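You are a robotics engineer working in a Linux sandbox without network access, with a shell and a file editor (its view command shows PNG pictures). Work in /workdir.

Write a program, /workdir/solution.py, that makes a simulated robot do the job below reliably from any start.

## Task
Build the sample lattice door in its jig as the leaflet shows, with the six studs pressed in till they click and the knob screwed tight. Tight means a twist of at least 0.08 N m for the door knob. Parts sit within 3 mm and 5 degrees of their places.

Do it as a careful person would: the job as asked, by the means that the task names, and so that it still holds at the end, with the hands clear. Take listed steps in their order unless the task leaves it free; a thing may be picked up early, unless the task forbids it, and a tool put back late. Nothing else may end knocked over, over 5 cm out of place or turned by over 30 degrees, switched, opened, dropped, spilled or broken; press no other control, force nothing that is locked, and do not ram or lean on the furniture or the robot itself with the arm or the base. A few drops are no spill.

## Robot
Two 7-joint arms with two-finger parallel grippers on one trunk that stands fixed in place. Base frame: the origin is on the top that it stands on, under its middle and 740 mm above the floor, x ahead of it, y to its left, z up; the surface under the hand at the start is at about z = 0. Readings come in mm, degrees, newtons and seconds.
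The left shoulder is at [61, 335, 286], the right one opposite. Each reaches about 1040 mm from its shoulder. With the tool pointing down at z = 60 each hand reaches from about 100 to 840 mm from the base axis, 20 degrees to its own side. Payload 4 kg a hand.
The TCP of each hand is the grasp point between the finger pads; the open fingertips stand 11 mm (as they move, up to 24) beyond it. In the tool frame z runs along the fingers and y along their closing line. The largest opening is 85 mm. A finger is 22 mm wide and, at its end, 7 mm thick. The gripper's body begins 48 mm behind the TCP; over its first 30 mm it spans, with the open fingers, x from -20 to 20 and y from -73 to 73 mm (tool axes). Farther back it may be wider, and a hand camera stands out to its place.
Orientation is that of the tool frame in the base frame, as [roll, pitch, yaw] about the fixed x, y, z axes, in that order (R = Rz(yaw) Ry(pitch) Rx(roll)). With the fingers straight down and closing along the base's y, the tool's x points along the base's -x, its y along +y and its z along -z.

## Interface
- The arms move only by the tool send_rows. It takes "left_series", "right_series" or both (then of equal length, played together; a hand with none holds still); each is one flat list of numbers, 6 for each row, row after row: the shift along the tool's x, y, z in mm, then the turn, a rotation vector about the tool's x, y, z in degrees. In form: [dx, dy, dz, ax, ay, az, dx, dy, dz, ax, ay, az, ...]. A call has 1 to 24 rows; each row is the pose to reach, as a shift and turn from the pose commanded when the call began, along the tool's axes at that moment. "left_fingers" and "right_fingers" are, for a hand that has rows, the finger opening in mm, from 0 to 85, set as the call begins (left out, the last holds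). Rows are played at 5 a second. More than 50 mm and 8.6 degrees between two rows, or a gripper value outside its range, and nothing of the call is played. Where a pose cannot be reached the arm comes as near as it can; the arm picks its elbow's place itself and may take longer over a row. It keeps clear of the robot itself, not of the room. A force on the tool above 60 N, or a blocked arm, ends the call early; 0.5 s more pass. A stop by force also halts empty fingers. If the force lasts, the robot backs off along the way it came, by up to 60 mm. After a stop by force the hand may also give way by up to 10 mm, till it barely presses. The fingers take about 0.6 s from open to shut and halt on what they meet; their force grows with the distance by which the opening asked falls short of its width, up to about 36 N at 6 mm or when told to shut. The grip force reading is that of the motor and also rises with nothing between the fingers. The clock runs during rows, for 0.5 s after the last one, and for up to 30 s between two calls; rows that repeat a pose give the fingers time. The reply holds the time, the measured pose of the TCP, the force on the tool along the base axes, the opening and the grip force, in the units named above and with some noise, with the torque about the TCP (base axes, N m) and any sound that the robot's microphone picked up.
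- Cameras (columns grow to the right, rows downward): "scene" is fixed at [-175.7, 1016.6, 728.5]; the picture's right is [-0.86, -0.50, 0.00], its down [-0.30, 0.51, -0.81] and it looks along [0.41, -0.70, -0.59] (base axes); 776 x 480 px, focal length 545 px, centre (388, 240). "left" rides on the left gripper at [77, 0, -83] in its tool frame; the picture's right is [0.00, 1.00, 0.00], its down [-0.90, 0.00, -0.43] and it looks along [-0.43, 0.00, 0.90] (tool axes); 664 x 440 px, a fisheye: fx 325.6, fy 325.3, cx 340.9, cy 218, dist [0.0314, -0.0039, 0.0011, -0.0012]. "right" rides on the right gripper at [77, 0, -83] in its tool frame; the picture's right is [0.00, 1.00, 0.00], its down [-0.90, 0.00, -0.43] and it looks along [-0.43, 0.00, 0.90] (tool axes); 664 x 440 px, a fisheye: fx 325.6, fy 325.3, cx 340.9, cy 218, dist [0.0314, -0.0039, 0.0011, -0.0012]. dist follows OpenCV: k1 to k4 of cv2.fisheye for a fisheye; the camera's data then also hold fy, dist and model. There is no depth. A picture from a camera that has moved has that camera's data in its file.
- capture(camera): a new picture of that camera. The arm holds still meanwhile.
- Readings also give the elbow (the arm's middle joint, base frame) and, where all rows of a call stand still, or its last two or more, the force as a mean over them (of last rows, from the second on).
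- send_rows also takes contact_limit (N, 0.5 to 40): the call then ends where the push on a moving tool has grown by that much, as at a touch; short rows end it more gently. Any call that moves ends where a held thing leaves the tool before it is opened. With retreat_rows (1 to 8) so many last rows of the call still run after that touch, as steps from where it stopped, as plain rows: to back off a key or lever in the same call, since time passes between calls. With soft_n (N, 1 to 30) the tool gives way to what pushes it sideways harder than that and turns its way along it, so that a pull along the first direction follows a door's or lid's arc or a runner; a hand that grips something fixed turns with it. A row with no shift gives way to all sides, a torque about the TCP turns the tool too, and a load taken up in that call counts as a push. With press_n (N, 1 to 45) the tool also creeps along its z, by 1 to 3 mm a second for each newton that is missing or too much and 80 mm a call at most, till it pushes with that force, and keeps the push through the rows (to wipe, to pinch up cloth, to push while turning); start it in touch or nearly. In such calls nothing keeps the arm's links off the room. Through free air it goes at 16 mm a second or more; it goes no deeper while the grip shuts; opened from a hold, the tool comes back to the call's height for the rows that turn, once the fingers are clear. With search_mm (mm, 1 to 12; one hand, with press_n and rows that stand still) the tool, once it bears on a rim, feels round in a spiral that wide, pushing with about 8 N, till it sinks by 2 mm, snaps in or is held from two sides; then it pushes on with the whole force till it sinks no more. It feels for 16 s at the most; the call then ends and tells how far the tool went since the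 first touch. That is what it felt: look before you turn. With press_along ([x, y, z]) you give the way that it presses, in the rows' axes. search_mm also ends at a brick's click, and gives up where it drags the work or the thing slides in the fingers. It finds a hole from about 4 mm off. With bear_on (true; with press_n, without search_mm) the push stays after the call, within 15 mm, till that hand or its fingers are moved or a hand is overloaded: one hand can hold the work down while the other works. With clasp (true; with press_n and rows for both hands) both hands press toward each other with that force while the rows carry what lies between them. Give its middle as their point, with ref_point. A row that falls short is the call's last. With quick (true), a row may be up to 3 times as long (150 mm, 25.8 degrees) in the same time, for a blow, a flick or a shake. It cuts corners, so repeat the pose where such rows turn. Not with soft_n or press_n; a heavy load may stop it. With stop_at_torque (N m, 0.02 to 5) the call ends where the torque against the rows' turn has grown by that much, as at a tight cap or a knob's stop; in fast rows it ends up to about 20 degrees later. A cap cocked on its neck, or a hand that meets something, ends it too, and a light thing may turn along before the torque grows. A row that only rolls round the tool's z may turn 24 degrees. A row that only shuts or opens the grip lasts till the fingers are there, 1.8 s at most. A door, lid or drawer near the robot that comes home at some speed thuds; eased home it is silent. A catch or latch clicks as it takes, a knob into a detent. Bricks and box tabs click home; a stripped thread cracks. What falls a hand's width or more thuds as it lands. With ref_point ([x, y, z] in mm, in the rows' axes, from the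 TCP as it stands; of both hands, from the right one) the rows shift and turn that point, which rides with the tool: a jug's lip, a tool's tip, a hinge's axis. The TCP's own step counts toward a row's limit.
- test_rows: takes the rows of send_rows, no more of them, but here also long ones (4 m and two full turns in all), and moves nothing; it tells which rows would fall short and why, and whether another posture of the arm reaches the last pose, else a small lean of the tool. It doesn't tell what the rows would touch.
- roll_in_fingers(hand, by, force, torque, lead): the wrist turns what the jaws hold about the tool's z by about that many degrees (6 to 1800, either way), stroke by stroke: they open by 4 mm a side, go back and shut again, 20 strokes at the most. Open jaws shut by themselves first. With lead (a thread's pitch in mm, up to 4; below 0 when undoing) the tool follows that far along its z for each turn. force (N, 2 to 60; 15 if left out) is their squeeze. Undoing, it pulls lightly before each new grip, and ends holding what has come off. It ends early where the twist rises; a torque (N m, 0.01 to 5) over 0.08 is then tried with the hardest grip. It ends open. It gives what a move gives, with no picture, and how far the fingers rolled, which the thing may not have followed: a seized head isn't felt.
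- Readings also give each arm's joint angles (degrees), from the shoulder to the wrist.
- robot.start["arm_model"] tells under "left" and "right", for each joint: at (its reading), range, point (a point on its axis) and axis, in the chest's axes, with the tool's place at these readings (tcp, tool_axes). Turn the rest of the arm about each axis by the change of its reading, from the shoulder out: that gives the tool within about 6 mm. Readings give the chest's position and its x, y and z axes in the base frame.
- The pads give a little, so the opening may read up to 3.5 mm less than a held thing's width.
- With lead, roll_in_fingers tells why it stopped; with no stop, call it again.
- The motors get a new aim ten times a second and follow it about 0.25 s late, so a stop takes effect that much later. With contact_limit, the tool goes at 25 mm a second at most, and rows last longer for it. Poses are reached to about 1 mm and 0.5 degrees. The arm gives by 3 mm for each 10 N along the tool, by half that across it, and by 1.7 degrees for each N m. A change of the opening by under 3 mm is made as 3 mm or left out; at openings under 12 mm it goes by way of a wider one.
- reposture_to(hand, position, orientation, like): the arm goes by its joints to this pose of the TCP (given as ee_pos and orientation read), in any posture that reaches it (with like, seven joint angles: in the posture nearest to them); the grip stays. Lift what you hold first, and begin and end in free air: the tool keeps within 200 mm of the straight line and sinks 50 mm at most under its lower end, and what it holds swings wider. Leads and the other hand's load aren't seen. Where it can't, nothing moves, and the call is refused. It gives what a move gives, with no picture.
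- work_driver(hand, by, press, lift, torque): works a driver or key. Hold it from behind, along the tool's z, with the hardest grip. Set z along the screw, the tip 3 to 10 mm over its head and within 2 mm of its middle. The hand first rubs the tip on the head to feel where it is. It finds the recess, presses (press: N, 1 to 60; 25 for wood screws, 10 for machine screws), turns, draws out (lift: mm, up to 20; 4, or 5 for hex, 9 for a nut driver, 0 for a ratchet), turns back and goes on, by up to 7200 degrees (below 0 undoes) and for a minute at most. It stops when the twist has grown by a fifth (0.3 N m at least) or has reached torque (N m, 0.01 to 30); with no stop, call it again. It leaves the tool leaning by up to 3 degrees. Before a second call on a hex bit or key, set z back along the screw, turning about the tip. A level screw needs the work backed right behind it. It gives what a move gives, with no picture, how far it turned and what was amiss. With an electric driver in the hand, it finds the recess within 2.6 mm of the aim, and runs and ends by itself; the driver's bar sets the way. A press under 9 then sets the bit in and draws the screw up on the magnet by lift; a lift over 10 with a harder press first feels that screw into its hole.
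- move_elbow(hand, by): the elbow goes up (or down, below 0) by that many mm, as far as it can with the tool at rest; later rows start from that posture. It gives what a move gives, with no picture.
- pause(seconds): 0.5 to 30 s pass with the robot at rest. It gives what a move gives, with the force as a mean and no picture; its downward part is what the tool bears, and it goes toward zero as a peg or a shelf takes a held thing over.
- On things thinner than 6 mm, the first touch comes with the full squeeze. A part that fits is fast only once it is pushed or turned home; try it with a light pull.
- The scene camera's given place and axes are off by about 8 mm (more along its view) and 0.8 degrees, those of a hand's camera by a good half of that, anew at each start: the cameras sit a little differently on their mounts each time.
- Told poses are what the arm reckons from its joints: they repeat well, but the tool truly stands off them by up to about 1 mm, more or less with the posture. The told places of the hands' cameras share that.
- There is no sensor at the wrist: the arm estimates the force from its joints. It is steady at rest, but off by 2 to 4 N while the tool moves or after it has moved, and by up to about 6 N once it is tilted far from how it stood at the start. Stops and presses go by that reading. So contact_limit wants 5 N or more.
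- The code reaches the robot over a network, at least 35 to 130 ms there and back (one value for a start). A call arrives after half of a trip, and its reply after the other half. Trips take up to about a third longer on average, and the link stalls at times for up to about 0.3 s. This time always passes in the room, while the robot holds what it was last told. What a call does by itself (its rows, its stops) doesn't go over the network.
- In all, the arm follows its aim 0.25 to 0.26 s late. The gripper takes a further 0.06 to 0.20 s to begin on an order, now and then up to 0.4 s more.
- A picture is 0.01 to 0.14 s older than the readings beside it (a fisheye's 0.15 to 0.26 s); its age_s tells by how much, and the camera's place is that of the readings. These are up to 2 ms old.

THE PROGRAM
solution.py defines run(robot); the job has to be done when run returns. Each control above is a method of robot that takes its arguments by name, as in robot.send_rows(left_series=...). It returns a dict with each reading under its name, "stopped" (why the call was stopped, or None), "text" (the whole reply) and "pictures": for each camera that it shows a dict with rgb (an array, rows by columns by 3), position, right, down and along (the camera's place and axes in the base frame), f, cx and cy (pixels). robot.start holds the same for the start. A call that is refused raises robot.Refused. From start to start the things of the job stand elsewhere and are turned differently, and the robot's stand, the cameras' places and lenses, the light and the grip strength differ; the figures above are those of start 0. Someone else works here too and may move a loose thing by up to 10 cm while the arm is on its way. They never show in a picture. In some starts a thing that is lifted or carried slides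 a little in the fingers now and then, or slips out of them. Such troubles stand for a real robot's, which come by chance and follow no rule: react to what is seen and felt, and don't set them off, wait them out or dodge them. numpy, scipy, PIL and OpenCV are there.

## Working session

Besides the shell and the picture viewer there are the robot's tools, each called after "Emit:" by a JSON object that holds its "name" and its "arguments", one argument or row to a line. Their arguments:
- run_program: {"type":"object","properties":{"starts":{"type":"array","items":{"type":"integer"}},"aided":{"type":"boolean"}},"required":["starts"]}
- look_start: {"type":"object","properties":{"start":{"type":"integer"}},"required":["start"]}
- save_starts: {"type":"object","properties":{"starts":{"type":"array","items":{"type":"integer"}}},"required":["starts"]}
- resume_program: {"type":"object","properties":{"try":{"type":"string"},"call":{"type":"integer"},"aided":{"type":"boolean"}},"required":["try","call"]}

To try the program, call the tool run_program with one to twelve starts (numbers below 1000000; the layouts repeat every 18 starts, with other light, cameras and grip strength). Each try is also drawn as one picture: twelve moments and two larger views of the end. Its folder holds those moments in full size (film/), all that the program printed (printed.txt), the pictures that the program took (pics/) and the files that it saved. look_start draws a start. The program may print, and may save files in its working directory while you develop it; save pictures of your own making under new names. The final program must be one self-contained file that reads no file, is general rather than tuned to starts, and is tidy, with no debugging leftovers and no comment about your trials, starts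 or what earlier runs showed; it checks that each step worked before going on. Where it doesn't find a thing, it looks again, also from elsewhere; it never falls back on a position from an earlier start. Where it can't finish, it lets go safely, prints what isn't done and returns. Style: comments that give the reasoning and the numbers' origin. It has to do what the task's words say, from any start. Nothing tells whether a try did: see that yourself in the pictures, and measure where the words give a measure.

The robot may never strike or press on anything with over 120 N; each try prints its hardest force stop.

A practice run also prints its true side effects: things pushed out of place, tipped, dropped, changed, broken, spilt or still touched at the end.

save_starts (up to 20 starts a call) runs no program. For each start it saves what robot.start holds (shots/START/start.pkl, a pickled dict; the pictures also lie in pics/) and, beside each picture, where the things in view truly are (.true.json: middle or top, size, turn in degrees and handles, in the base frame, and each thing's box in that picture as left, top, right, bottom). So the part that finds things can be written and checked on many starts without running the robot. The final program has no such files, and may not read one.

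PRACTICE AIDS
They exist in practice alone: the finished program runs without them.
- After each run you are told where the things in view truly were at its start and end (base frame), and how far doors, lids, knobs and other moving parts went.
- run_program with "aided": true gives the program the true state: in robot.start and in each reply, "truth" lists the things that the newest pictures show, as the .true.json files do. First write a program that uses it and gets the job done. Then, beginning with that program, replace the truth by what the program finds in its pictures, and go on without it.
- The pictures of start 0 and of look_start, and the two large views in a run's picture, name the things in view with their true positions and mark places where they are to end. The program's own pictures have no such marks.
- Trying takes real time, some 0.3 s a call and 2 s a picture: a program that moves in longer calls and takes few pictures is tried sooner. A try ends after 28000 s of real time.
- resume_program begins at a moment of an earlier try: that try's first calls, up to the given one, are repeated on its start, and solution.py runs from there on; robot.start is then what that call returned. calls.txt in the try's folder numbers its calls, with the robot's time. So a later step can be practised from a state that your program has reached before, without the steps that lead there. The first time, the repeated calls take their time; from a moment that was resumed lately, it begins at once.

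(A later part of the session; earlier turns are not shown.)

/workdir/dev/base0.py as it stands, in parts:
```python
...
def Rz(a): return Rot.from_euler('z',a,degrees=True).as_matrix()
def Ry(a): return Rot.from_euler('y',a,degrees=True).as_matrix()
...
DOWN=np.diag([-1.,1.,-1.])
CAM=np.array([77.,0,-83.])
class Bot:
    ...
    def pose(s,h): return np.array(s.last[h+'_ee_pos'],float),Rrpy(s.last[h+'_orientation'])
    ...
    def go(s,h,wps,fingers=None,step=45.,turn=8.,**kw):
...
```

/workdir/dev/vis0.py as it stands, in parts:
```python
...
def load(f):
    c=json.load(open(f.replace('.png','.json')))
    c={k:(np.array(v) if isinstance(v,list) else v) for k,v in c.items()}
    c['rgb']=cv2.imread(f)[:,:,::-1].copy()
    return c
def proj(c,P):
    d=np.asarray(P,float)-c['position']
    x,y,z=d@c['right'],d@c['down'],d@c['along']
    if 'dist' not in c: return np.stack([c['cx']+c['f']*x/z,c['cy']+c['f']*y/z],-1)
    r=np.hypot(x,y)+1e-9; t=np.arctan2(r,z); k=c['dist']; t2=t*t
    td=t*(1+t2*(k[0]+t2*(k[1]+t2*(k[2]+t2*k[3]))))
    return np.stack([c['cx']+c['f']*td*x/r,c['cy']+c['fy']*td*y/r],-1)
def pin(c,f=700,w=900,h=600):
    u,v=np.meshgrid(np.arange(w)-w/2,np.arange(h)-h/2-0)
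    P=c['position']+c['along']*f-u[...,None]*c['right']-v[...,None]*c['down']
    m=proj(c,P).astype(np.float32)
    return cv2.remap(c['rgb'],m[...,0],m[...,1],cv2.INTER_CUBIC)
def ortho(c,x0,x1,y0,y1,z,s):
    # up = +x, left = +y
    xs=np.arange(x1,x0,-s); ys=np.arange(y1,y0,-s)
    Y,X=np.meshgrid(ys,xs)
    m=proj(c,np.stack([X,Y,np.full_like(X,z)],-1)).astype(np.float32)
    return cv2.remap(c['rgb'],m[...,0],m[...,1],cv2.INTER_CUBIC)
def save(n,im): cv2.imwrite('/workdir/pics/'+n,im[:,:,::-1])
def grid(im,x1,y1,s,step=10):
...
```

```bash
cd /workdir; python3 - <<'E'
import sys; sys.path.insert(0,'dev')
from vis0 import *
import pickle
ims=[]
for s in (16,5):
    c=load(f'shots/{s}/pics/000_left.png'); d=load(f'shots/{s}/pics/000_right.png')
    o=0 if s==16 else 600
    a=ortho(c,-50,900,-800+o,800+o,0,1.6); b=ortho(d,-50,900,-800+o,800+o,0,1.6)
    w=a.shape[1]; k=w//2-30 if s==16 else int(w*.72)
    a[:,k:]=b[:,k:]
    ims.append(grid(a,900,800+o,1.6,50))
save('a.png',np.vstack(ims))
E
```

```text
(no output)
```

View /workdir/pics/a.png

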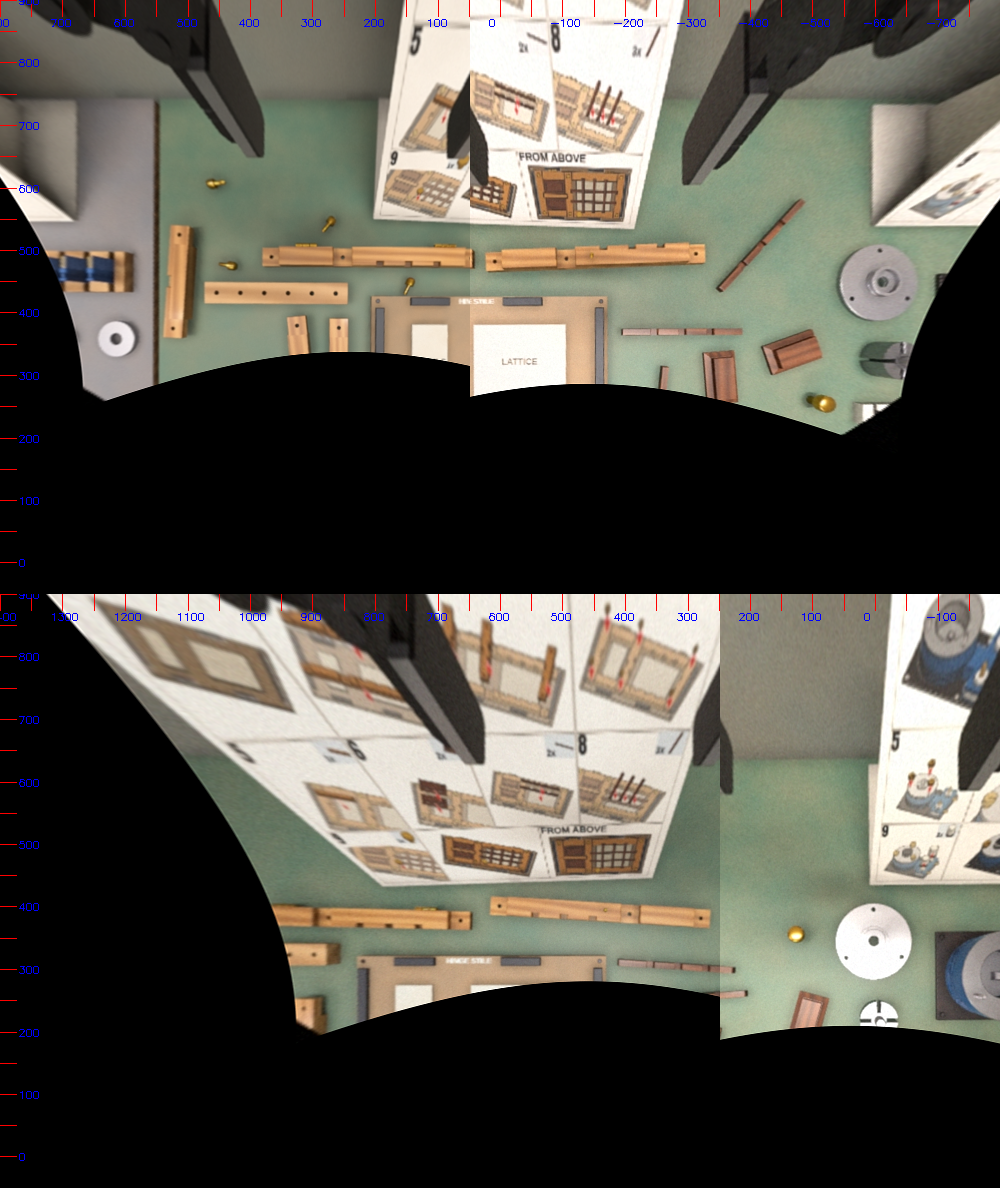

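```bash
cd /workdir; cat > dev/kin0.py <<'E'
SH={'left':np.array([60,330,285.8]),'right':np.array([60,-330,285.8])}
SG={'left':np.array([-1,1,1,1,1,1,1.]),'right':np.array([1,1,-1,1,-1,1,-1.])}
L1,L2,L3=420.8,314.3,309.5
def ik(h,p,R,q3=0.,flip=1):
    W=np.array(p,float)-L3*R[:,2]-SH[h]; d=np.linalg.norm(W)
    c=(d*d-L1*L1-L2*L2)/(2*L1*L2)
    if abs(c)>1: return None
    q4=math.acos(c); t=math.radians(q3)
    v=np.array([L2*math.sin(q4)*math.cos(t),L2*math.sin(q4)*math.sin(t),L1+L2*c])
    r2=W[0]**2+W[1]**2-v[1]**2
    if r2<0: return None
    r=math.sqrt(r2)
    q1=math.atan2(W[1],W[0])-math.atan2(v[1],r)
    q2=math.atan2(r,W[2])-math.atan2(v[0],v[2])
    q1,q2,q4=np.degrees([q1,q2,q4])
    M=(Rz(q1)@Ry(q2)@Rz(q3)@Ry(q4)).T@R@Rz(180)
    q6=flip*math.degrees(math.acos(np.clip(M[2,2],-1,1)))
    q5=math.degrees(math.atan2(flip*M[1,2],flip*M[0,2])); q7=math.degrees(math.atan2(flip*M[2,1],-flip*M[2,0]))
    return (np.array([q1,q2,q3,q4,q5,q6,q7])*SG[h]+180)%360-180
def rpy(R): return [float(v) for v in Rot.from_matrix(R).as_euler('xyz',degrees=True)]
def repo(b,h,p,R,q3=0):
    q=ik(h,p,R,q3)
    t=b.last['clock']
    try:
        b.last=b.r.reposture_to(hand=h,position=[float(v) for v in p],orientation=rpy(R),like=[float(v) for v in q])
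        print('repo',h,np.round(p),q.round(),b.last[h+'_joint angles'],b.last[h+'_ee_pos'],round(b.last['clock']-t,1),b.last['stopped'])
        return True
    except b.r.Refused as e:
        print('refused',h,np.round(p),q.round(),e); return False
E
cat > dev/ex3.py <<'E'
def run(robot):
    b=Bot(robot)
    def lk(h,tgt,dist,yaw,pitch):
        # camera looks at tgt; yaw = direction in which the fingers lie from the camera; pitch = view angle from vertical
        R=Rz(yaw)@Ry(25.5-pitch)@DOWN
        cam=np.array(tgt,float)-dist*(R@np.array([-.431,0,.902]))
        p=cam-R@CAM
        q=ik(h,p,R)
        if q is None or abs(q[6])>172 or q[3]>144 or abs(q[5])>116: print('skip',tgt,yaw,pitch); return
        cur=b.pose(h)
        if cur[0][2]<110: b.go(h,[((cur[0][0],cur[0][1],120),cur[1])])
        if repo(b,h,(p[0],p[1],max(p[2],120)),R):
            if p[2]<120: b.go(h,[(p,R)])
            robot.capture(camera=h)
    b.go('right',[((400,-400,300),DOWN)])
    for yaw in (-90,-135,180,135,90,45):
        lk('left',(325,60,0),260,yaw,25.5)
    for yaw in (-90,180,90):
        lk('left',(325,130,0),170,yaw,35)
    for yaw,t in ((-90,(305,260,10)),(90,(305,260,10)),(-90,(308,319,10)),(90,(308,319,10)),(-90,(445,509,10)),(180,(445,509,10))):
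        lk('left',t,150,yaw,45)
    for t in ((487,310,10),(487,210,10),(487,110,10)):
        lk('left',t,150,5,45)
    for t in ((441,151,7),(137,228,7),(476,434,7)):
        lk('left',t,135,90,30)
    b.go('left',[((450,450,250),b.pose('left')[1])])
    for yaw in (-90,-135,180,135,90,45):
        lk('right',(325,-40,0),260,yaw,25.5)
    for t in ((485,-50,10),(485,-150,10),(485,-250,10)):
        lk('right',t,160,10,45)
    for t in ((485,-270,10),):
        lk('right',t,150,135,40)
    for yaw in (10,90,-90):
        lk('right',(369,-286,6),150,yaw,45)
    for yaw in (90,-90):
        lk('right',(297,-349,6),150,yaw,50)
        lk('right',(252,-253,6),150,yaw,50)
    lk('right',(258,-515,10),150,10,55)
E
cat dev/base0.py dev/kin0.py dev/ex3.py > solution.py
```

```text
(no output)
```

Emit:
{"name": "run_program", "arguments": {
  "starts": [16]
}}

```text
start 16: the program ran to its end; ended at 210 s after 114 calls; force stops 0; side effects: none; picture: runs/005_start16/film.png
truly, at the start (base frame, mm): hinge stile middle [487.0, 210.0, 11.0], turned -90.0 degrees; lock stile middle [485.0, -152.0, 16.0], turned -88.0 degrees; kick rail middle [445.0, 509.0, 10.0], turned 86.0 degrees; lock rail middle [308.0, 319.0, 10.0], turned -84.0 degrees; head rail middle [305.0, 260.0, 10.0], turned -90.0 degrees; muntin middle [170.0, 313.0, 6.0], turned -100.0 degrees; raised panel middle [297.0, -349.0, 9.0], turned 4.0 degrees; long lattice bar middle [369.0, -286.0, 6.0], turned -90.0 degrees; raised panel middle [337.0, -461.0, 9.0], turned -71.0 degrees; long lattice bar middle [503.0, -410.0, 6.0], turned -43.0 degrees; short lattice bar middle [146.0, -86.0, 6.0], turned -35.0 degrees; short lattice bar middle [183.0, -215.0, 6.0], turned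 -90.0 degrees; short lattice bar middle [252.0, -253.0, 6.0], turned 84.0 degrees; door stud middle [137.0, 228.0, 7.0], turned 39.0 degrees; door stud middle [304.0, 224.0, 7.0], turned 30.0 degrees; door stud middle [441.0, 151.0, 7.0], turned 156.0 degrees
truly, at the end (base frame, mm): hinge stile middle [487.0, 210.0, 11.0], turned -90.0 degrees; lock stile middle [485.0, -152.0, 16.0], turned -88.0 degrees; kick rail middle [445.0, 509.0, 10.0], turned 86.0 degrees; lock rail middle [308.0, 319.0, 10.0], turned -84.0 degrees; head rail middle [305.0, 260.0, 10.0], turned -90.0 degrees; muntin middle [170.0, 313.0, 6.0], turned -100.0 degrees; raised panel middle [297.0, -349.0, 9.0], turned 4.0 degrees; long lattice bar middle [369.0, -286.0, 6.0], turned -90.0 degrees; raised panel middle [337.0, -461.0, 9.0], turned -71.0 degrees; long lattice bar middle [503.0, -410.0, 6.0], turned -43.0 degrees; short lattice bar middle [146.0, -86.0, 6.0], turned -35.0 degrees; short lattice bar middle [183.0, -215.0, 6.0], turned -90.0 degrees; short lattice bar middle [252.0, -253.0, 6.0], turned 84.0 degrees; door stud middle [137.0, 228.0, 7.0], turned 39.0 degrees; door stud middle [304.0, 224.0, 7.0], turned 30.0 degrees; door stud middle [441.0, 151.0, 7.0], turned 156.0 degrees
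9.  26. 114.] [34.5, 28.0, -1.6, 113.6, 31.0, 26.8, 112.8] [481.0, 109.6, 119.5] 1.8 None
repo left [441. 167. 120.] [ 26.  29.   0. 107.   6.  46.  60.] [27.3, 29.2, 1.6, 106.3, 4.7, 46.8, 60.7] [441.2, 166.7, 120.2] 3.5 None
skip (137, 228, 7) 90 30
repo left [476. 450. 120.] [-13.  29.   0. 106.   6.  44.  98.] [-13.5, 29.3, -0.3, 106.1, 6.3, 43.6, 98.7] [475.9, 450.1, 119.8] 2.6 None
repo right [325.  -5. 152.] [ 51.  25.   0. 105.   0.  49.  39.] [48.7, 25.6, -2.6, 105.1, 1.5, 49.4, 38.2] [325.0, -5.4, 151.3] 7.6 None
repo right [350. -15. 152.] [ 47.  26.   0. 104.   0.  50.  -2.] [47.8, 26.4, 1.1, 103.6, -0.9, 50.0, -1.3] [349.9, -15.4, 151.2] 2.9 None
repo right [360. -40. 152.] [ 44.  25.   0. 106.   0.  49. -44.] [44.2, 25.2, 0.4, 105.7, -0.2, 49.0, -43.8] [359.7, -40.0, 151.2] 3.0 None
repo right [350. -65. 152.] [ 42.  23.   0. 110.   0.  47. -87.] [44.1, 22.4, 2.3, 110.5, -1.1, 46.9, -86.3] [349.1, -64.9, 151.6] 2.9 None
repo right [325. -75. 152.] [  44.   20.    0.  115.    0.   45. -134.] [45.3, 19.8, 2.0, 114.8, -0.8, 45.2, -132.6] [325.1, -75.5, 151.2] 3.2 None
skip (325, -40, 0) 45 25.5
repo right [472. -52. 120.] [ 40.  29.   0. 111.  24.  24. 130.] [40.2, 29.0, 0.7, 111.2, 22.3, 24.4, 131.0] [472.1, -52.1, 120.1] 14.1 None
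repo right [ 472. -152.  120.] [ 27.  24.   0. 121.  20.  17. 145.] [25.1, 23.9, -2.1, 121.3, 21.4, 17.3, 143.7] [472.0, -152.8, 120.3] 1.4 None
repo right [ 472. -252.  120.] [ 11.  21.   0. 127.   1.  12. 178.] [5.9, 21.3, -5.8, 126.7, 10.4, 13.1, 169.4] [472.6, -252.5, 120.0] 2.3 None
repo right [ 486. -271.  120.] [  1.  36.   0.  96. -12.  59. -38.] [0.5, 35.7, 0.4, 95.9, -12.3, 59.3, -37.6] [486.2, -270.6, 119.6] 10.5 None
skip (369, -286, 6) 10 45
repo right [ 369. -292.  120.] [-12.  21.   0. 127. -30.  40. -53.] [-11.7, 20.9, 0.7, 127.3, -30.8, 40.5, -52.4] [369.2, -291.9, 120.6] 2.2 None
repo right [ 369. -280.  120.] [ 26.  24.   0. 122.  25.  46.  45.] [25.2, 23.6, -1.2, 122.2, 25.3, 46.0, 44.1] [369.1, -280.7, 119.6] 5.6 None
repo right [ 297. -359.  120.] [-34.  20.   0. 133. -29.  45. -32.] [-33.0, 19.7, 1.3, 133.4, -29.7, 45.2, -31.3] [297.5, -359.6, 120.0] 4.6 None
skip (252, -253, 6) 90 50
repo right [ 297. -339.  120.] [ 27.  18.   0. 137.  34.  42.  35.] [25.0, 18.1, -1.6, 136.4, 34.0, 42.3, 34.8] [297.1, -338.5, 120.1] 4.1 None
repo right [ 252. -243.  120.] [ 48.  20.   0. 133.  22.  48.  24.] [47.3, 20.3, -1.3, 132.3, 22.2, 48.7, 23.6] [251.6, -242.1, 120.2] 1.7 None
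skip (258, -515, 10) 10 55
```

```bash
cd /workdir; cat runs/005_start16/printed.txt | cut -c1-200
```

```text
repo left [325.  95. 152.] [  42.   18.    0.  117.    0.   45. -132.] [42.1, 18.3, 1.1, 117.1, -0.6, 44.4, -130.5] [325.4, 95.1, 151.7] 15.1 None
repo left [350.  85. 152.] [ 40.  21.   0. 112.   0.  46. -85.] [39.3, 21.3, -0.7, 112.3, 0.0, 46.6, -85.2] [349.9, 84.8, 151.8] 3.1 None
repo left [360.  60. 152.] [ 42.  24.   0. 108.   0.  48. -42.] [40.7, 23.9, -1.4, 108.0, 0.8, 48.2, -42.4] [360.1, 60.1, 151.5] 3.0 None
repo left [350.  35. 152.] [ 45.  25.   0. 106.   0.  49.  -0.] [45.4, 24.8, 0.0, 106.3, 0.2, 48.9, -0.5] [350.0, 35.1, 151.8] 2.9 None
repo left [325.  25. 152.] [ 49.  24.   0. 108.   0.  48.  41.] [47.5, 23.8, -2.1, 108.1, 1.5, 48.1, 39.6] [324.7, 25.1, 151.9] 2.9 None
repo left [300.  35. 152.] [ 51.  21.   0. 112.   0.  46.  84.] [48.3, 21.4, -3.1, 112.2, 1.6, 46.5, 82.9] [300.3, 35.6, 151.4] 3.0 None
repo left [325. 138. 120.] [  28.   17.    0.  129.  -17.   30. -104.] [27.9, 17.4, 0.4, 129.2, -17.7, 29.9, -102.5] [325.0, 137.5, 120.1] 10.2 None
repo left [333. 130. 120.] [ 32.  25.   0. 115.  -7.  48. -27.] [30.5, 25.3, -1.6, 114.9, -5.5, 48.0, -28.1] [332.8, 129.9, 120.0] 4.5 None
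repo left [325. 122. 120.] [ 44.  24.   0. 117.   9.  46.  39.] [43.0, 24.2, -1.5, 116.9, 10.3, 45.9, 37.9] [324.9, 121.9, 119.9] 4.0 None
repo left [305. 266. 120.] [ -9.  15.   0. 139. -35.  35. -50.] [-8.0, 14.6, 1.6, 138.8, -35.5, 35.2, -49.6] [304.6, 265.5, 120.4] 5.2 None
repo left [305. 254. 120.] [ 36.  20.   0. 129.  22.  45.  36.] [34.5, 19.7, -1.4, 129.4, 22.9, 44.8, 35.7] [305.4, 254.2, 119.8] 5.1 None
repo left [308. 325. 120.] [-22.  16.   0. 136. -29.  39. -44.] [-20.7, 16.4, 1.3, 135.6, -29.6, 39.5, -43.3] [307.8, 325.0, 120.2] 4.7 None
repo left [308. 313. 120.] [ 26.  17.   0. 134.  27.  41.  41.] [24.1, 17.3, -2.0, 134.1, 28.3, 41.1, 40.4] [307.8, 313.3, 120.2] 4.9 None
repo left [445. 515. 120.] [-37.  36.   0.  96. -18.  61. -43.] [-35.9, 36.4, 1.9, 96.2, -19.1, 61.1, -41.2] [444.7, 515.2, 119.7] 4.9 None
repo left [451. 509. 120.] [-20.  41.   0.  86.   7.  71.  17.] [-20.3, 41.1, -0.2, 86.4, 6.9, 71.0, 16.9] [450.9, 509.0, 119.6] 3.7 None
repo left [481. 309. 120.] [  5.  21.   0. 127.  15.  13. 156.] [3.3, 21.4, -2.3, 126.5, 18.7, 13.5, 152.2] [481.6, 309.5, 119.8] 7.6 None
repo left [481. 209. 120.] [ 22.  23.   0. 122.  28.  19. 127.] [21.9, 23.5, -0.3, 122.3, 28.9, 18.8, 126.7] [481.4, 209.0, 119.6] 2.0 None
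repo left [481. 109. 120.] [ 36.  28.   0. 114.  29.  26. 114.] [34.5, 28.0, -1.6, 113.6, 31.0, 26.8, 112.8] [481.0, 109.6, 119.5] 1.8 None
repo left [441. 167. 120.] [ 26.  29.   0. 107.   6.  46.  60.] [27.3, 29.2, 1.6, 106.3, 4.7, 46.8, 60.7] [441.2, 166.7, 120.2] 3.5 None
skip (137, 228, 7) 90 30
repo left [476. 450. 120.] [-13.  29.   0. 106.   6.  44.  98.] [-13.5, 29.3, -0.3, 106.1, 6.3, 43.6, 98.7] [475.9, 450.1, 119.8] 2.6 None
repo right [325.  -5. 152.] [ 51.  25.   0. 105.   0.  49.  39.] [48.7, 25.6, -2.6, 105.1, 1.5, 49.4, 38.2] [325.0, -5.4, 151.3] 7.6 None
repo right [350. -15. 152.] [ 47.  26.   0. 104.   0.  50.  -2.] [47.8, 26.4, 1.1, 103.6, -0.9, 50.0, -1.3] [349.9, -15.4, 151.2] 2.9 None
repo right [360. -40. 152.] [ 44.  25.   0. 106.   0.  49. -44.] [44.2, 25.2, 0.4, 105.7, -0.2, 49.0, -43.8] [359.7, -40.0, 151.2] 3.0 None
repo right [350. -65. 152.] [ 42.  23.   0. 110.   0.  47. -87.] [44.1, 22.4, 2.3, 110.5, -1.1, 46.9, -86.3] [349.1, -64.9, 151.6] 2.9 None
repo right [325. -75. 152.] [  44.   20.    0.  115.    0.   45. -134.] [45.3, 19.8, 2.0, 114.8, -0.8, 45.2, -132.6] [325.1, -75.5, 151.2] 3.2 None
skip (325, -40, 0) 45 25.5
repo right [472. -52. 120.] [ 40.  29.   0. 111.  24.  24. 130.] [40.2, 29.0, 0.7, 111.2, 22.3, 24.4, 131.0] [472.1, -52.1, 120.1] 14.1 None
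repo right [ 472. -152.  120.] [ 27.  24.   0. 121.  20.  17. 145.] [25.1, 23.9, -2.1, 121.3, 21.4, 17.3, 143.7] [472.0, -152.8, 120.3] 1.4 None
repo right [ 472. -252.  120.] [ 11.  21.   0. 127.   1.  12. 178.] [5.9, 21.3, -5.8, 126.7, 10.4, 13.1, 169.4] [472.6, -252.5, 120.0] 2.3 None
repo right [ 486. -271.  120.] [  1.  36.   0.  96. -12.  59. -38.] [0.5, 35.7, 0.4, 95.9, -12.3, 59.3, -37.6] [486.2, -270.6, 119.6] 10.5 None
skip (369, -286, 6) 10 45
repo right [ 369. -292.  120.] [-12.  21.   0. 127. -30.  40. -53.] [-11.7, 20.9, 0.7, 127.3, -30.8, 40.5, -52.4] [369.2, -291.9, 120.6] 2.2 None
repo right [ 369. -280.  120.] [ 26.  24.   0. 122.  25.  46.  45.] [25.2, 23.6, -1.2, 122.2, 25.3, 46.0, 44.1] [369.1, -280.7, 119.6] 5.6 None
repo right [ 297. -359.  120.] [-34.  20.   0. 133. -29.  45. -32.] [-33.0, 19.7, 1.3, 133.4, -29.7, 45.2, -31.3] [297.5, -359.6, 120.0] 4.6 None
skip (252, -253, 6) 90 50
repo right [ 297. -339.  120.] [ 27.  18.   0. 137.  34.  42.  35.] [25.0, 18.1, -1.6, 136.4, 34.0, 42.3, 34.8] [297.1, -338.5, 120.1] 4.1 None
repo right [ 252. -243.  120.] [ 48.  20.   0. 133.  22.  48.  24.] [47.3, 20.3, -1.3, 132.3, 22.2, 48.7, 23.6] [251.6, -242.1, 120.2] 1.7 None
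skip (258, -515, 10) 10 55
```

```bash
cd /workdir; python3 - <<'E'
import sys; sys.path.insert(0,'dev')
from vis0 import *
fs=sorted(glob.glob('/workdir/runs/005_start16/pics/*.png'))[3:]
print(len(fs))
cs=[load(f) for f in fs]
def z(i,f=620,w=800,h=300,dy=0):
    im=pin(cs[i],f,w,h+2*abs(dy)); 
    return im[:h] if dy<0 else im[-h:]
save('a.png',np.vstack([np.hstack([z(i),z(j)]) for i,j in ((9,10),(11,12),(13,15),(16,17))]))
E
```

```text
34
```

View /workdir/pics/a.png

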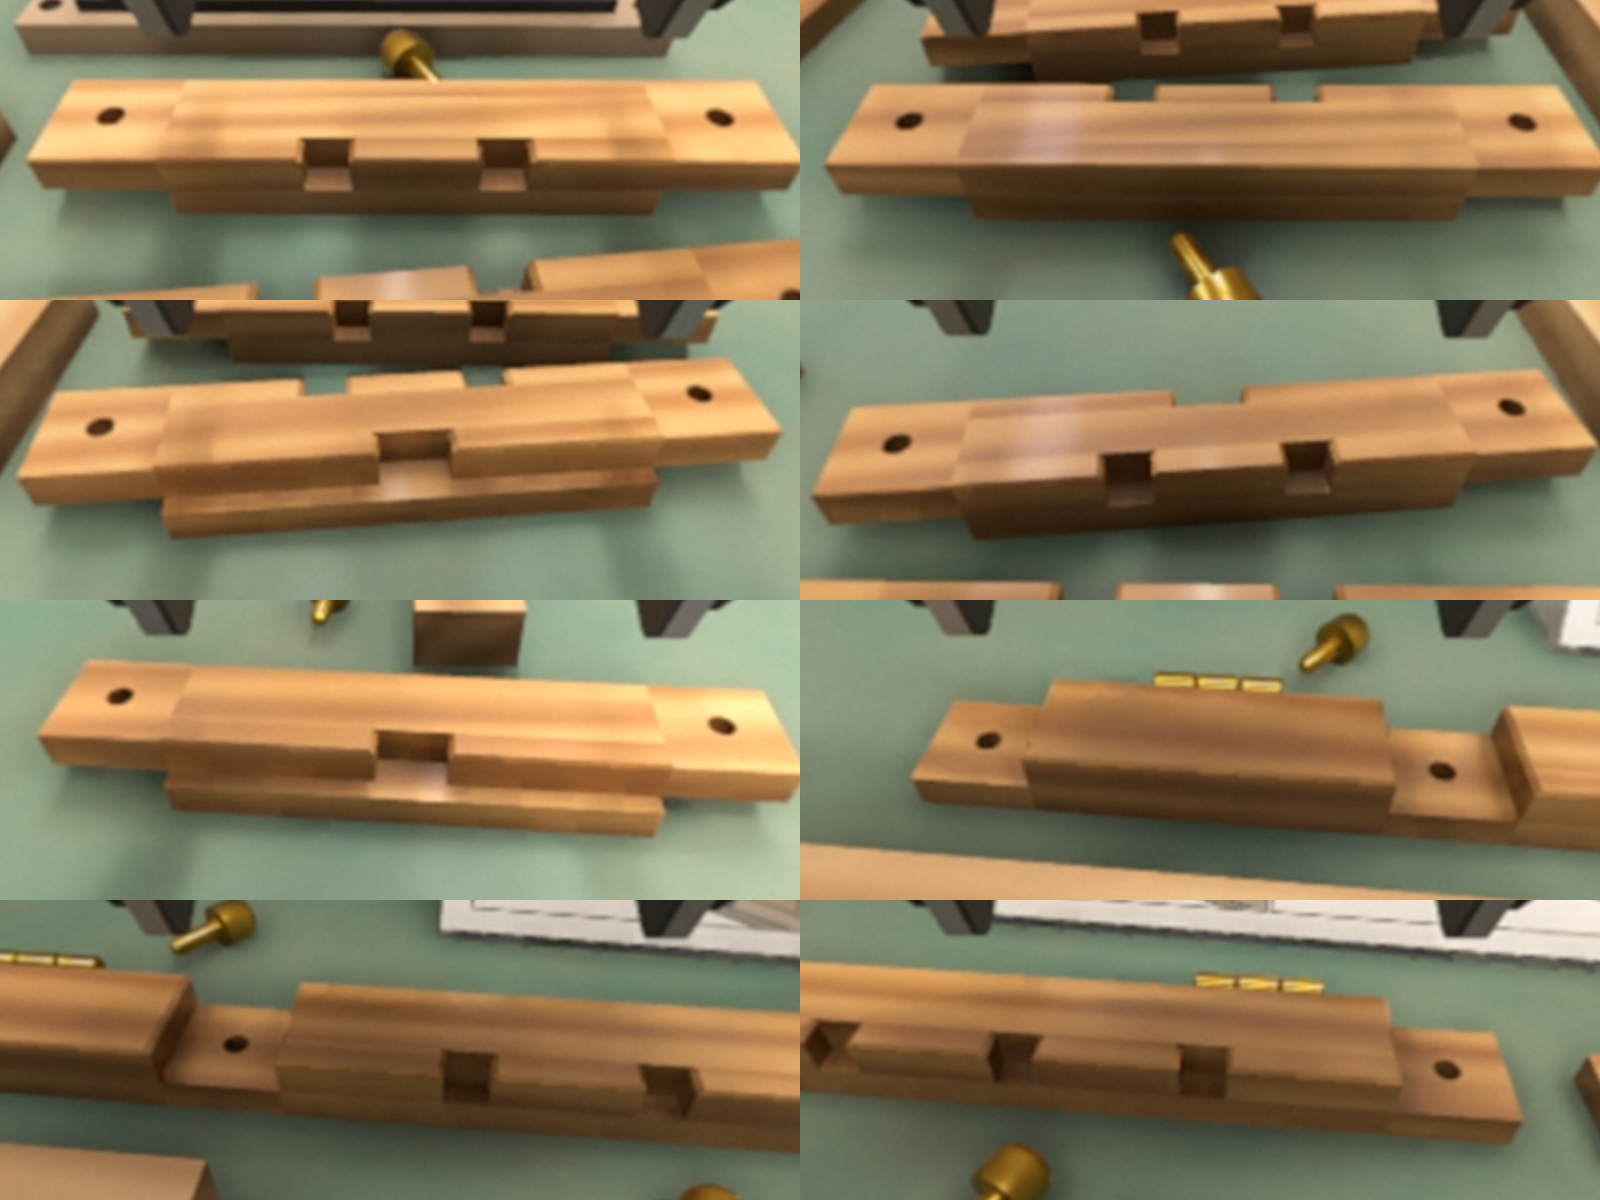

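```bash
cd /workdir; python3 - <<'E'
import sys; sys.path.insert(0,'dev')
from vis0 import *
fs=sorted(glob.glob('/workdir/runs/005_start16/pics/*.png'))[3:]
cs=[load(f) for f in fs]
def z(i,f=620,w=800,h=300,dy=0):
    im=pin(cs[i],f,w,h+2*abs(dy)); 
    return im[:h] if dy<0 else im[-h:]
save('a.png',np.vstack([np.hstack([z(18,1800,400),z(19,1800,400),z(26)]),np.hstack([z(31),z(33)]),np.hstack([z(29),z(8)])]))
E
```

```text
(no output)
```

View /workdir/pics/a.png

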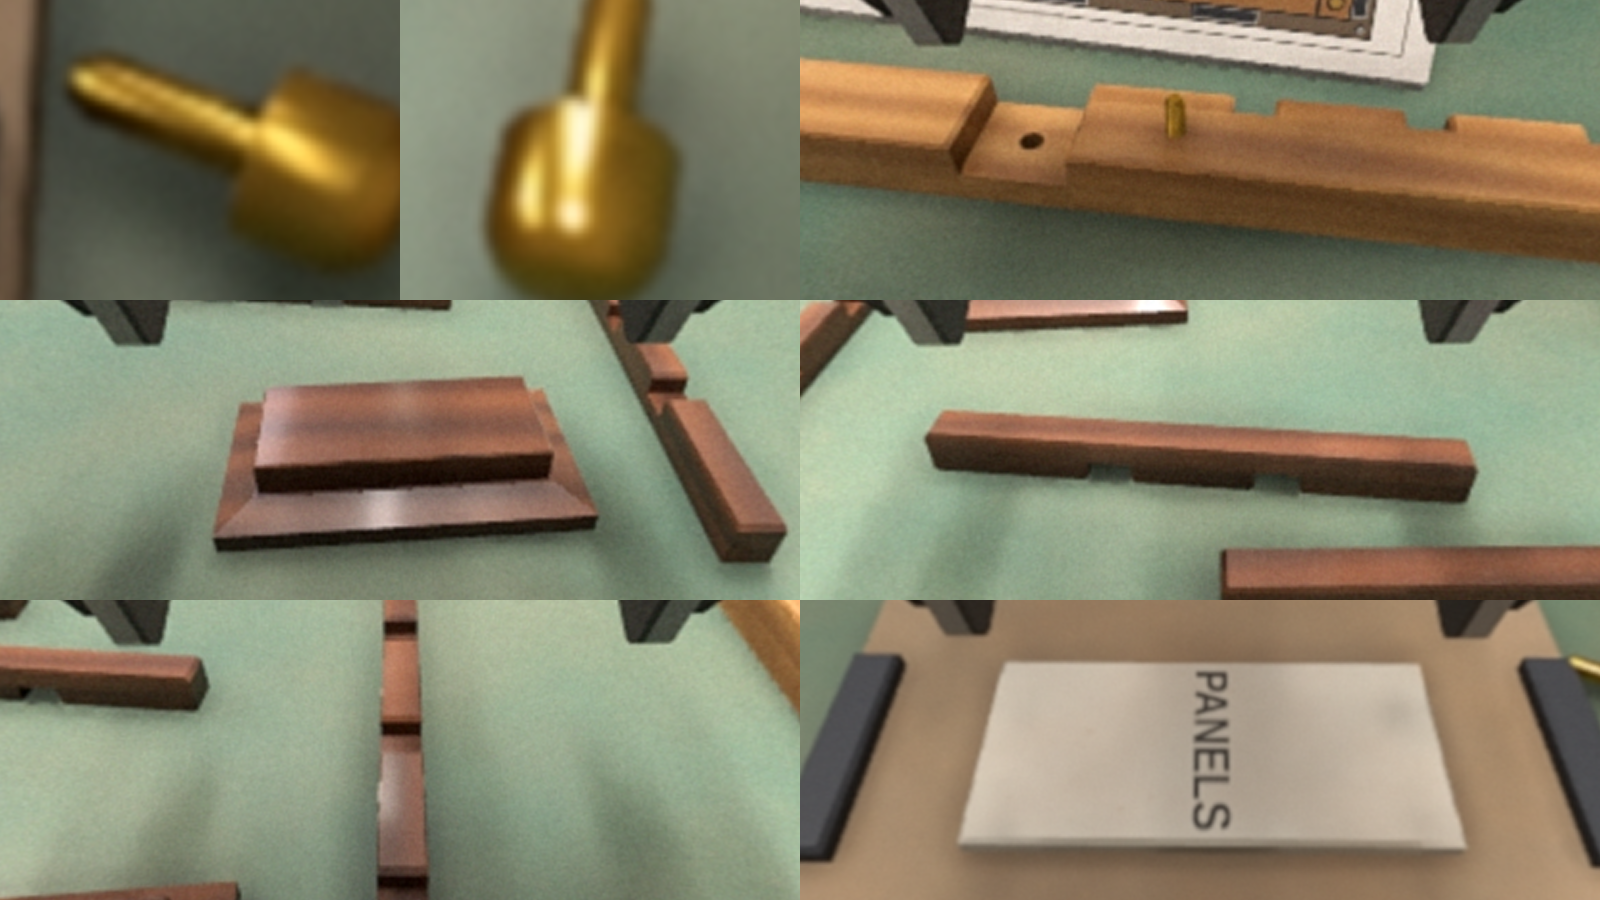

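```bash
cd /workdir; cat > dev/meas.py <<'E'
import sys; sys.path.insert(0,'/workdir/dev')
from vis0 import *
from scipy.spatial.transform import Rotation as Rot
from scipy.optimize import least_squares
np.set_printoptions(precision=2,suppress=True,linewidth=170)
def mount(c,d):
    A=np.stack([c['right'],c['down'],c['along']],1)
    U,_,Vt=np.linalg.svd(A); A=U@Vt
    B=A@Rot.from_rotvec(np.radians(d[3:6])).as_matrix()
    o=dict(c); o['position']=c['position']+A@d[:3]; o['right'],o['down'],o['along']=B.T
    if len(d)>6: o['f']=c['f']*(1+d[6]/100); o['fy']=c['fy']*(1+d[6]/100)
    return o
def inside(B,P): return ((P[:,None,:]>B[None,:,:,0])&(P[:,None,:]<B[None,:,:,1])).all(2).any(1)
def edge_samples(B,step=3.,floor=True):
    out=[]
    for bi,b in enumerate(B):
        for a in range(3):
            i,j=(a+1)%3,(a+2)%3
            L=b[a,1]-b[a,0]; n=max(1,int((L-2)/step))
            for si in (0,1):
                for sj in (0,1):
                    for t in (1+(np.arange(n)+.5)/n*(L-2))/L:
                        w=np.zeros(3); w[a]=t; w[i]=si; w[j]=sj; out.append((bi,a,*w))
    S=np.array(out); P=pts(B,S); a=S[:,1].astype(int); E=np.eye(3)
    occ=[]
    for si,sj in ((1,1),(1,-1),(-1,-1),(-1,1)):
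        Q=P+.2*(si*E[(a+1)%3]+sj*E[(a+2)%3]); occ.append(inside(B,Q))
    n=np.sum(occ,0)
    return S[(n==1)|(n==3)]
def pts(B,S):
    b=B[S[:,0].astype(int)]; return b[:,:,0]+(b[:,:,1]-b[:,:,0])*S[:,2:]
def hidden(B,P,eye):
    d=eye-P; d=d/np.linalg.norm(d,axis=1)[:,None]; d[np.abs(d)<1e-9]=1e-9
    t0=(B[None,:,:,0]+.05-P[:,None])/d[:,None]; t1=(B[None,:,:,1]-.05-P[:,None])/d[:,None]
    lo=np.minimum(t0,t1).max(2); hi=np.maximum(t0,t1).min(2)
    return ((hi>lo)&(hi>0)).any(1)
def T(pose):
    return Rot.from_euler('z',pose[2],degrees=True).as_matrix(),np.array([pose[0],pose[1],0.])
def fmask(c):
    if 'fm' not in c:
        m=np.zeros(c['rgb'].shape[:2],np.uint8)
        for s in (0,1):
            pl=np.array([(0,440),(60,350),(140,320),(150,290),(185,265),(235,265),(250,320),(225,400),(230,420),(340,420),(340,440)])
            if s: pl[:,0]=680-pl[:,0]
            cv2.fillPoly(m,[pl],1)
        c['fm']=cv2.dilate(m,np.ones((13,13),np.uint8))
    return c['fm']
def search(c,uv,tn,r):
    tn=tn/np.linalg.norm(tn,axis=1)[:,None]; n=np.stack([-tn[:,1],tn[:,0]],1)
    s=np.arange(-r-1,r+1.01,.25)
    im=c.setdefault('fl',c['rgb'].astype(np.float32)); pr=0
    for k in (-1.5,0,1.5):
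        m=(uv[:,None]+n[:,None]*s[None,:,None]+k*tn[:,None]).astype(np.float32)
        pr=pr+cv2.remap(im,m[...,0],m[...,1],cv2.INTER_CUBIC)/3
    g=np.linalg.norm(pr[:,6:]-pr[:,:-6],axis=2)/1.5; s=s[3:-3]
    pk=(g[:,1:-1]>=g[:,2:])&(g[:,1:-1]>g[:,:-2])
    sc=np.where(pk,g[:,1:-1]*np.exp(-.5*(s[1:-1]/(r*.7))**2),0); i=sc.argmax(1)+1; I=np.arange(len(uv))
    a,b,cc=g[I,i-1],g[I,i],g[I,i+1]
    off=s[i]+.125*(a-cc)/np.minimum(a-2*b+cc,-1e-6)
    return uv+n*off[:,None],n,np.where(sc.max(1)>0,b,0)
def observe(c,B,S,pose,r,gmin=7,maxd=330):
    R,t=T(pose); P=pts(B,S); W=P@R.T+t
    ok=~hidden(B,P,R.T@(c['position']-t))&(np.linalg.norm(W-c['position'],axis=1)<maxd)
    uv=proj(c,W); ok&=(uv[:,0]>12)&(uv[:,0]<652)&(uv[:,1]>12)&(uv[:,1]<428)&(np.hypot(uv[:,0]-c['cx'],uv[:,1]-c['cy'])<300)
    ok[ok]=fmask(c)[uv[ok,1].astype(int),uv[ok,0].astype(int)]==0
    tn=proj(c,W+np.eye(3)[S[:,1].astype(int)]@R.T)-uv
    ok&=np.linalg.norm(tn,axis=1)>.5
    if ok.sum()<5: return None
    S,uv,tn=S[ok],uv[ok],tn[ok]
    # drop samples with a parallel neighbour edge close by
    u=tn/np.linalg.norm(tn,axis=1)[:,None]; D=uv[:,None]-uv[None]; nn=np.abs(D[...,0]*u[:,None,1]-D[...,1]*u[:,None,0]); al=np.abs((D*u[:,None]).sum(2))
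    near=((nn>.6)&(nn<3.5)&(al<4)&(np.abs(u@u.T)>.9)).any(1)
    q,n,g=search(c,uv,tn,r); k=(g>gmin)&~near
    return S[k],q[k],n[k],g[k]
def draw(c,B,S,pose,im,sc):
    R,t=T(pose); P=pts(B,S); ok=~hidden(B,P,R.T@(c['position']-t))
    for u in proj(c,P[ok]@R.T+t): cv2.circle(im,(int(((u[0]+.5)*sc-.5)*4),int(((u[1]+.5)*sc-.5)*4)),3,(0,0,255),-1,cv2.LINE_AA,2)
def box(*a): return np.array(a,float).reshape(3,2)
def jig(d):
    B=[box(-d['L'],d['L'],-d['W'],d['W'],d['z0'],d['H'])]
    for s in (-1,1):
        B.append(box(*sorted((s*d['e0'],s*d['e1'])),-d['ew'],d['ew'],d['H']-1,d['fh']))
        for a,b in ((d['a0'],d['a1']),(d['b0'],d['b1'])): B.append(box(a,b,*sorted((s*d['s0'],s*d['s1'])),d['H']-1,d['fh']))
    B.append(box(d['p0'],d['p1'],-d['pw'],d['pw'],d['H']-1,d['ph'])); B.append(box(d['q0'],d['q1'],-d['pw'],d['pw'],d['H']-1,d['ph']))
    return np.array(B)
def loadall():
    fs=sorted(glob.glob('/workdir/runs/005_start16/pics/*.png'))[3:]+sorted(glob.glob('/workdir/runs/004_start16/pics/*.png'))[3:]
    return [dict(load(f),h='left' if 'left' in f else 'right') for f in fs]
E
cat > dev/m1.py <<'E'
from meas import *
cs=loadall()
def solve(cs,fn,d,pose,cal,rs,free_cal=True,fixed=(),maxd=330,step=4):
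    keys=[k for k in d if k not in fixed]
    for r in rs:
        B=fn(d); S=edge_samples(B,step)
        obs=[(c,observe(mount(c,cal[c['h']]),B,S,pose,r,maxd=maxd)) for c in cs]; obs=[o for o in obs if o[1] is not None]
        fd=r<=4
        x0=np.r_[pose,cal['left'],cal['right'],[d[k] for k in keys]]; nc=len(cal['left'])
        def un(x):
            return x[:3],({'left':x[3:3+nc],'right':x[3+nc:3+2*nc]} if free_cal else cal),({**d,**dict(zip(keys,x[3+2*nc:]))} if fd else d)
        def res(x):
            p,ca,dd=un(x); B=fn(dd); R,t=T(p); o=[]
            for c,(S_,q,n,g) in obs:
                o.append(((proj(mount(c,ca[c['h']]),pts(B,S_)@R.T+t)-q)*n).sum(1))
            return np.concatenate(o+[(x-x0)*.05])
        s=least_squares(res,x0,loss='cauchy',f_scale=max(.5,r/4),max_nfev=12)
        pose,cal,d=un(s.x); e=res(s.x)
        print(r,len(e),np.median(np.abs(e)).round(2),pose)
    print(cal,{k:round(float(v),2) for k,v in d.items()})
    return d,pose,cal
if __name__=='__main__':
    d=dict(L=190,W=100,z0=0,H=10,e0=171,e1=184,ew=83,fh=14,a0=-130,a1=-70,b0=32,b1=92,s0=86,s1=98,p0=-128,p1=-72,q0=-14,q1=128,pw=57,ph=14)
    cal={'left':np.zeros(6),'right':np.zeros(6)}
    use=cs[0:9]+cs[20:25]+cs[35:40]
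    d,pose,cal=solve(use,jig,d,np.array([325,17,-90.]),cal,(12,12,8,8,6,4,4,3,3,2,2))
    import pickle; pickle.dump((d,pose,cal),open('/workdir/dev/jig.pk','wb'))
    ims=[]
    for c in (cs[0],cs[8]):
        im=cv2.resize(c['rgb'],None,fx=1.5,fy=1.5); B=jig(d); draw(mount(c,cal[c['h']]),B,edge_samples(B,4),pose,im,1.5); ims.append(im)
    save('a.png',np.vstack(ims))
E
cd dev; time python3 m1.py
```

```text
12 7154 1.04 [325.36  20.45 -89.87]
12 7249 0.94 [325.35  20.64 -89.87]
8 7212 0.85 [325.34  20.72 -89.85]
8 7163 0.85 [325.34  20.72 -89.85]
6 7162 0.79 [325.34  20.78 -89.84]
4 7157 0.42 [325.64  20.02 -89.85]
4 7451 0.37 [325.62  19.84 -89.86]
3 7632 0.35 [325.62  19.84 -89.84]
3 7918 0.35 [325.61  19.83 -89.84]
2 8112 0.32 [325.63  19.8  -89.82]
2 5763 0.36 [325.65  19.74 -89.85]
{'left': array([ 2.69,  0.06, -2.91,  0.13,  0.14, -0.48]), 'right': array([-0.88,  1.15, -0.1 ,  0.09, -0.04,  0.08])} {'L': 190.82, 'W': 100.08, 'z0': 11.59, 'H': 12.0, 'e0': 170.25, 'e1': 185.91, 'ew': 82.6, 'fh': 13.68, 'a0': -131.09, 'a1': -69.87, 'b0': 29.62, 'b1': 90.79, 's0': 85.12, 's1': 99.95, 'p0': -128.61, 'p1': -73.36, 'q0': -15.14, 'q1': 126.4, 'pw': 56.8, 'ph': 15.85}
real	0m12.893s
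user	0m21.811s
sys	0m0.425s
```

View /workdir/pics/a.png

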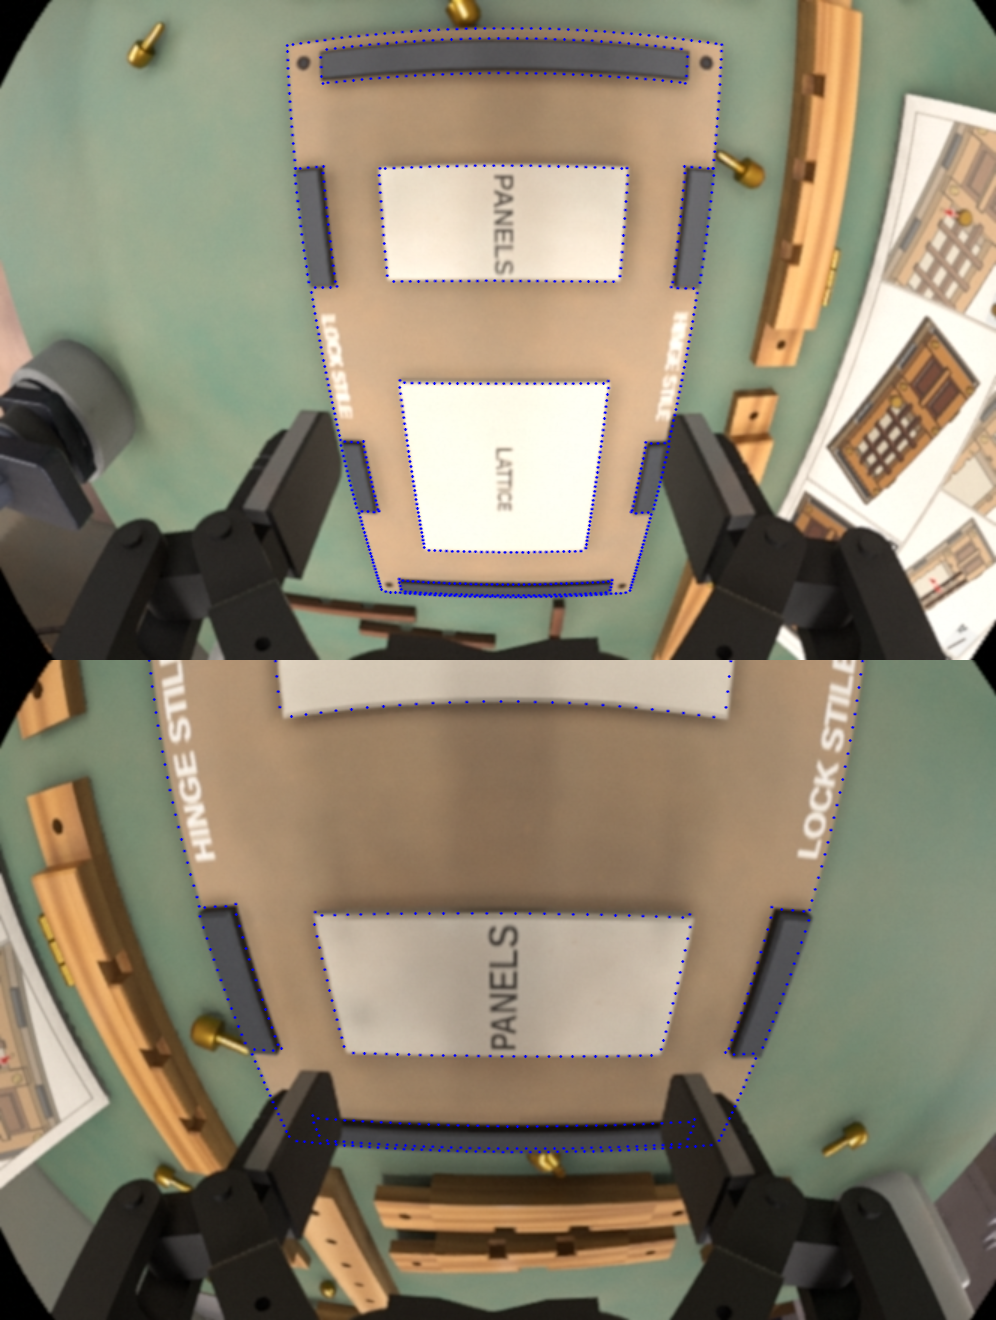

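```bash
cd /workdir/dev; cat > m2.py <<'E'
from m1 import *
import pickle
d,pose,cal=pickle.load(open('jig.pk','rb'))
d.update(z0=0,fh=17,e1=183,s1=98,ph=16)
use=cs[0:9]+cs[20:25]+cs[35:40]+cs[40:42]+cs[50:52]
d,pose,cal=solve(use,jig,d,pose,cal,(4,3,3,2,2,2),fixed=('z0',))
pickle.dump((d,pose,cal),open('/workdir/dev/jig2.pk','wb'))
ims=[]
for c,(u,v) in ((cs[8],(130,150)),(cs[7],(330,90)),(cs[7],(540,210)),(cs[9],(230,260)),(cs[7],(330,290)),(cs[40],(560,260))):
    im=cv2.resize(c['rgb'],None,fx=4,fy=4,interpolation=cv2.INTER_CUBIC); B=jig(d); draw(mount(c,cal[c['h']]),B,edge_samples(B,4),pose,im,4); ims.append(im[(v-50)*4:(v+50)*4,(u-65)*4:(u+65)*4])
save('a.png',np.vstack([np.hstack(ims[:3]),np.hstack(ims[3:])]))
E
python3 m2.py
```

```text
4 7837 0.46 [325.59  19.91 -89.92]
3 7632 0.39 [325.61  19.85 -89.91]
3 7786 0.39 [325.6   19.88 -89.91]
2 7649 0.37 [325.62  19.87 -89.88]
2 7742 0.35 [325.64  19.86 -89.87]
2 7569 0.34 [325.65  19.86 -89.87]
{'left': array([ 2.68, -0.04, -2.96,  0.1 ,  0.14, -0.46]), 'right': array([-1.03,  1.55,  0.13,  0.15, -0.01,  0.15])} {'L': 190.69, 'W': 100.11, 'z0': 0.0, 'H': 11.37, 'e0': 170.23, 'e1': 185.54, 'ew': 82.46, 'fh': 13.72, 'a0': -130.9, 'a1': -69.64, 'b0': 29.7, 'b1': 90.86, 's0': 85.07, 's1': 99.93, 'p0': -128.41, 'p1': -73.17, 'q0': -14.99, 'q1': 126.49, 'pw': 56.8, 'ph': 15.91}
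```

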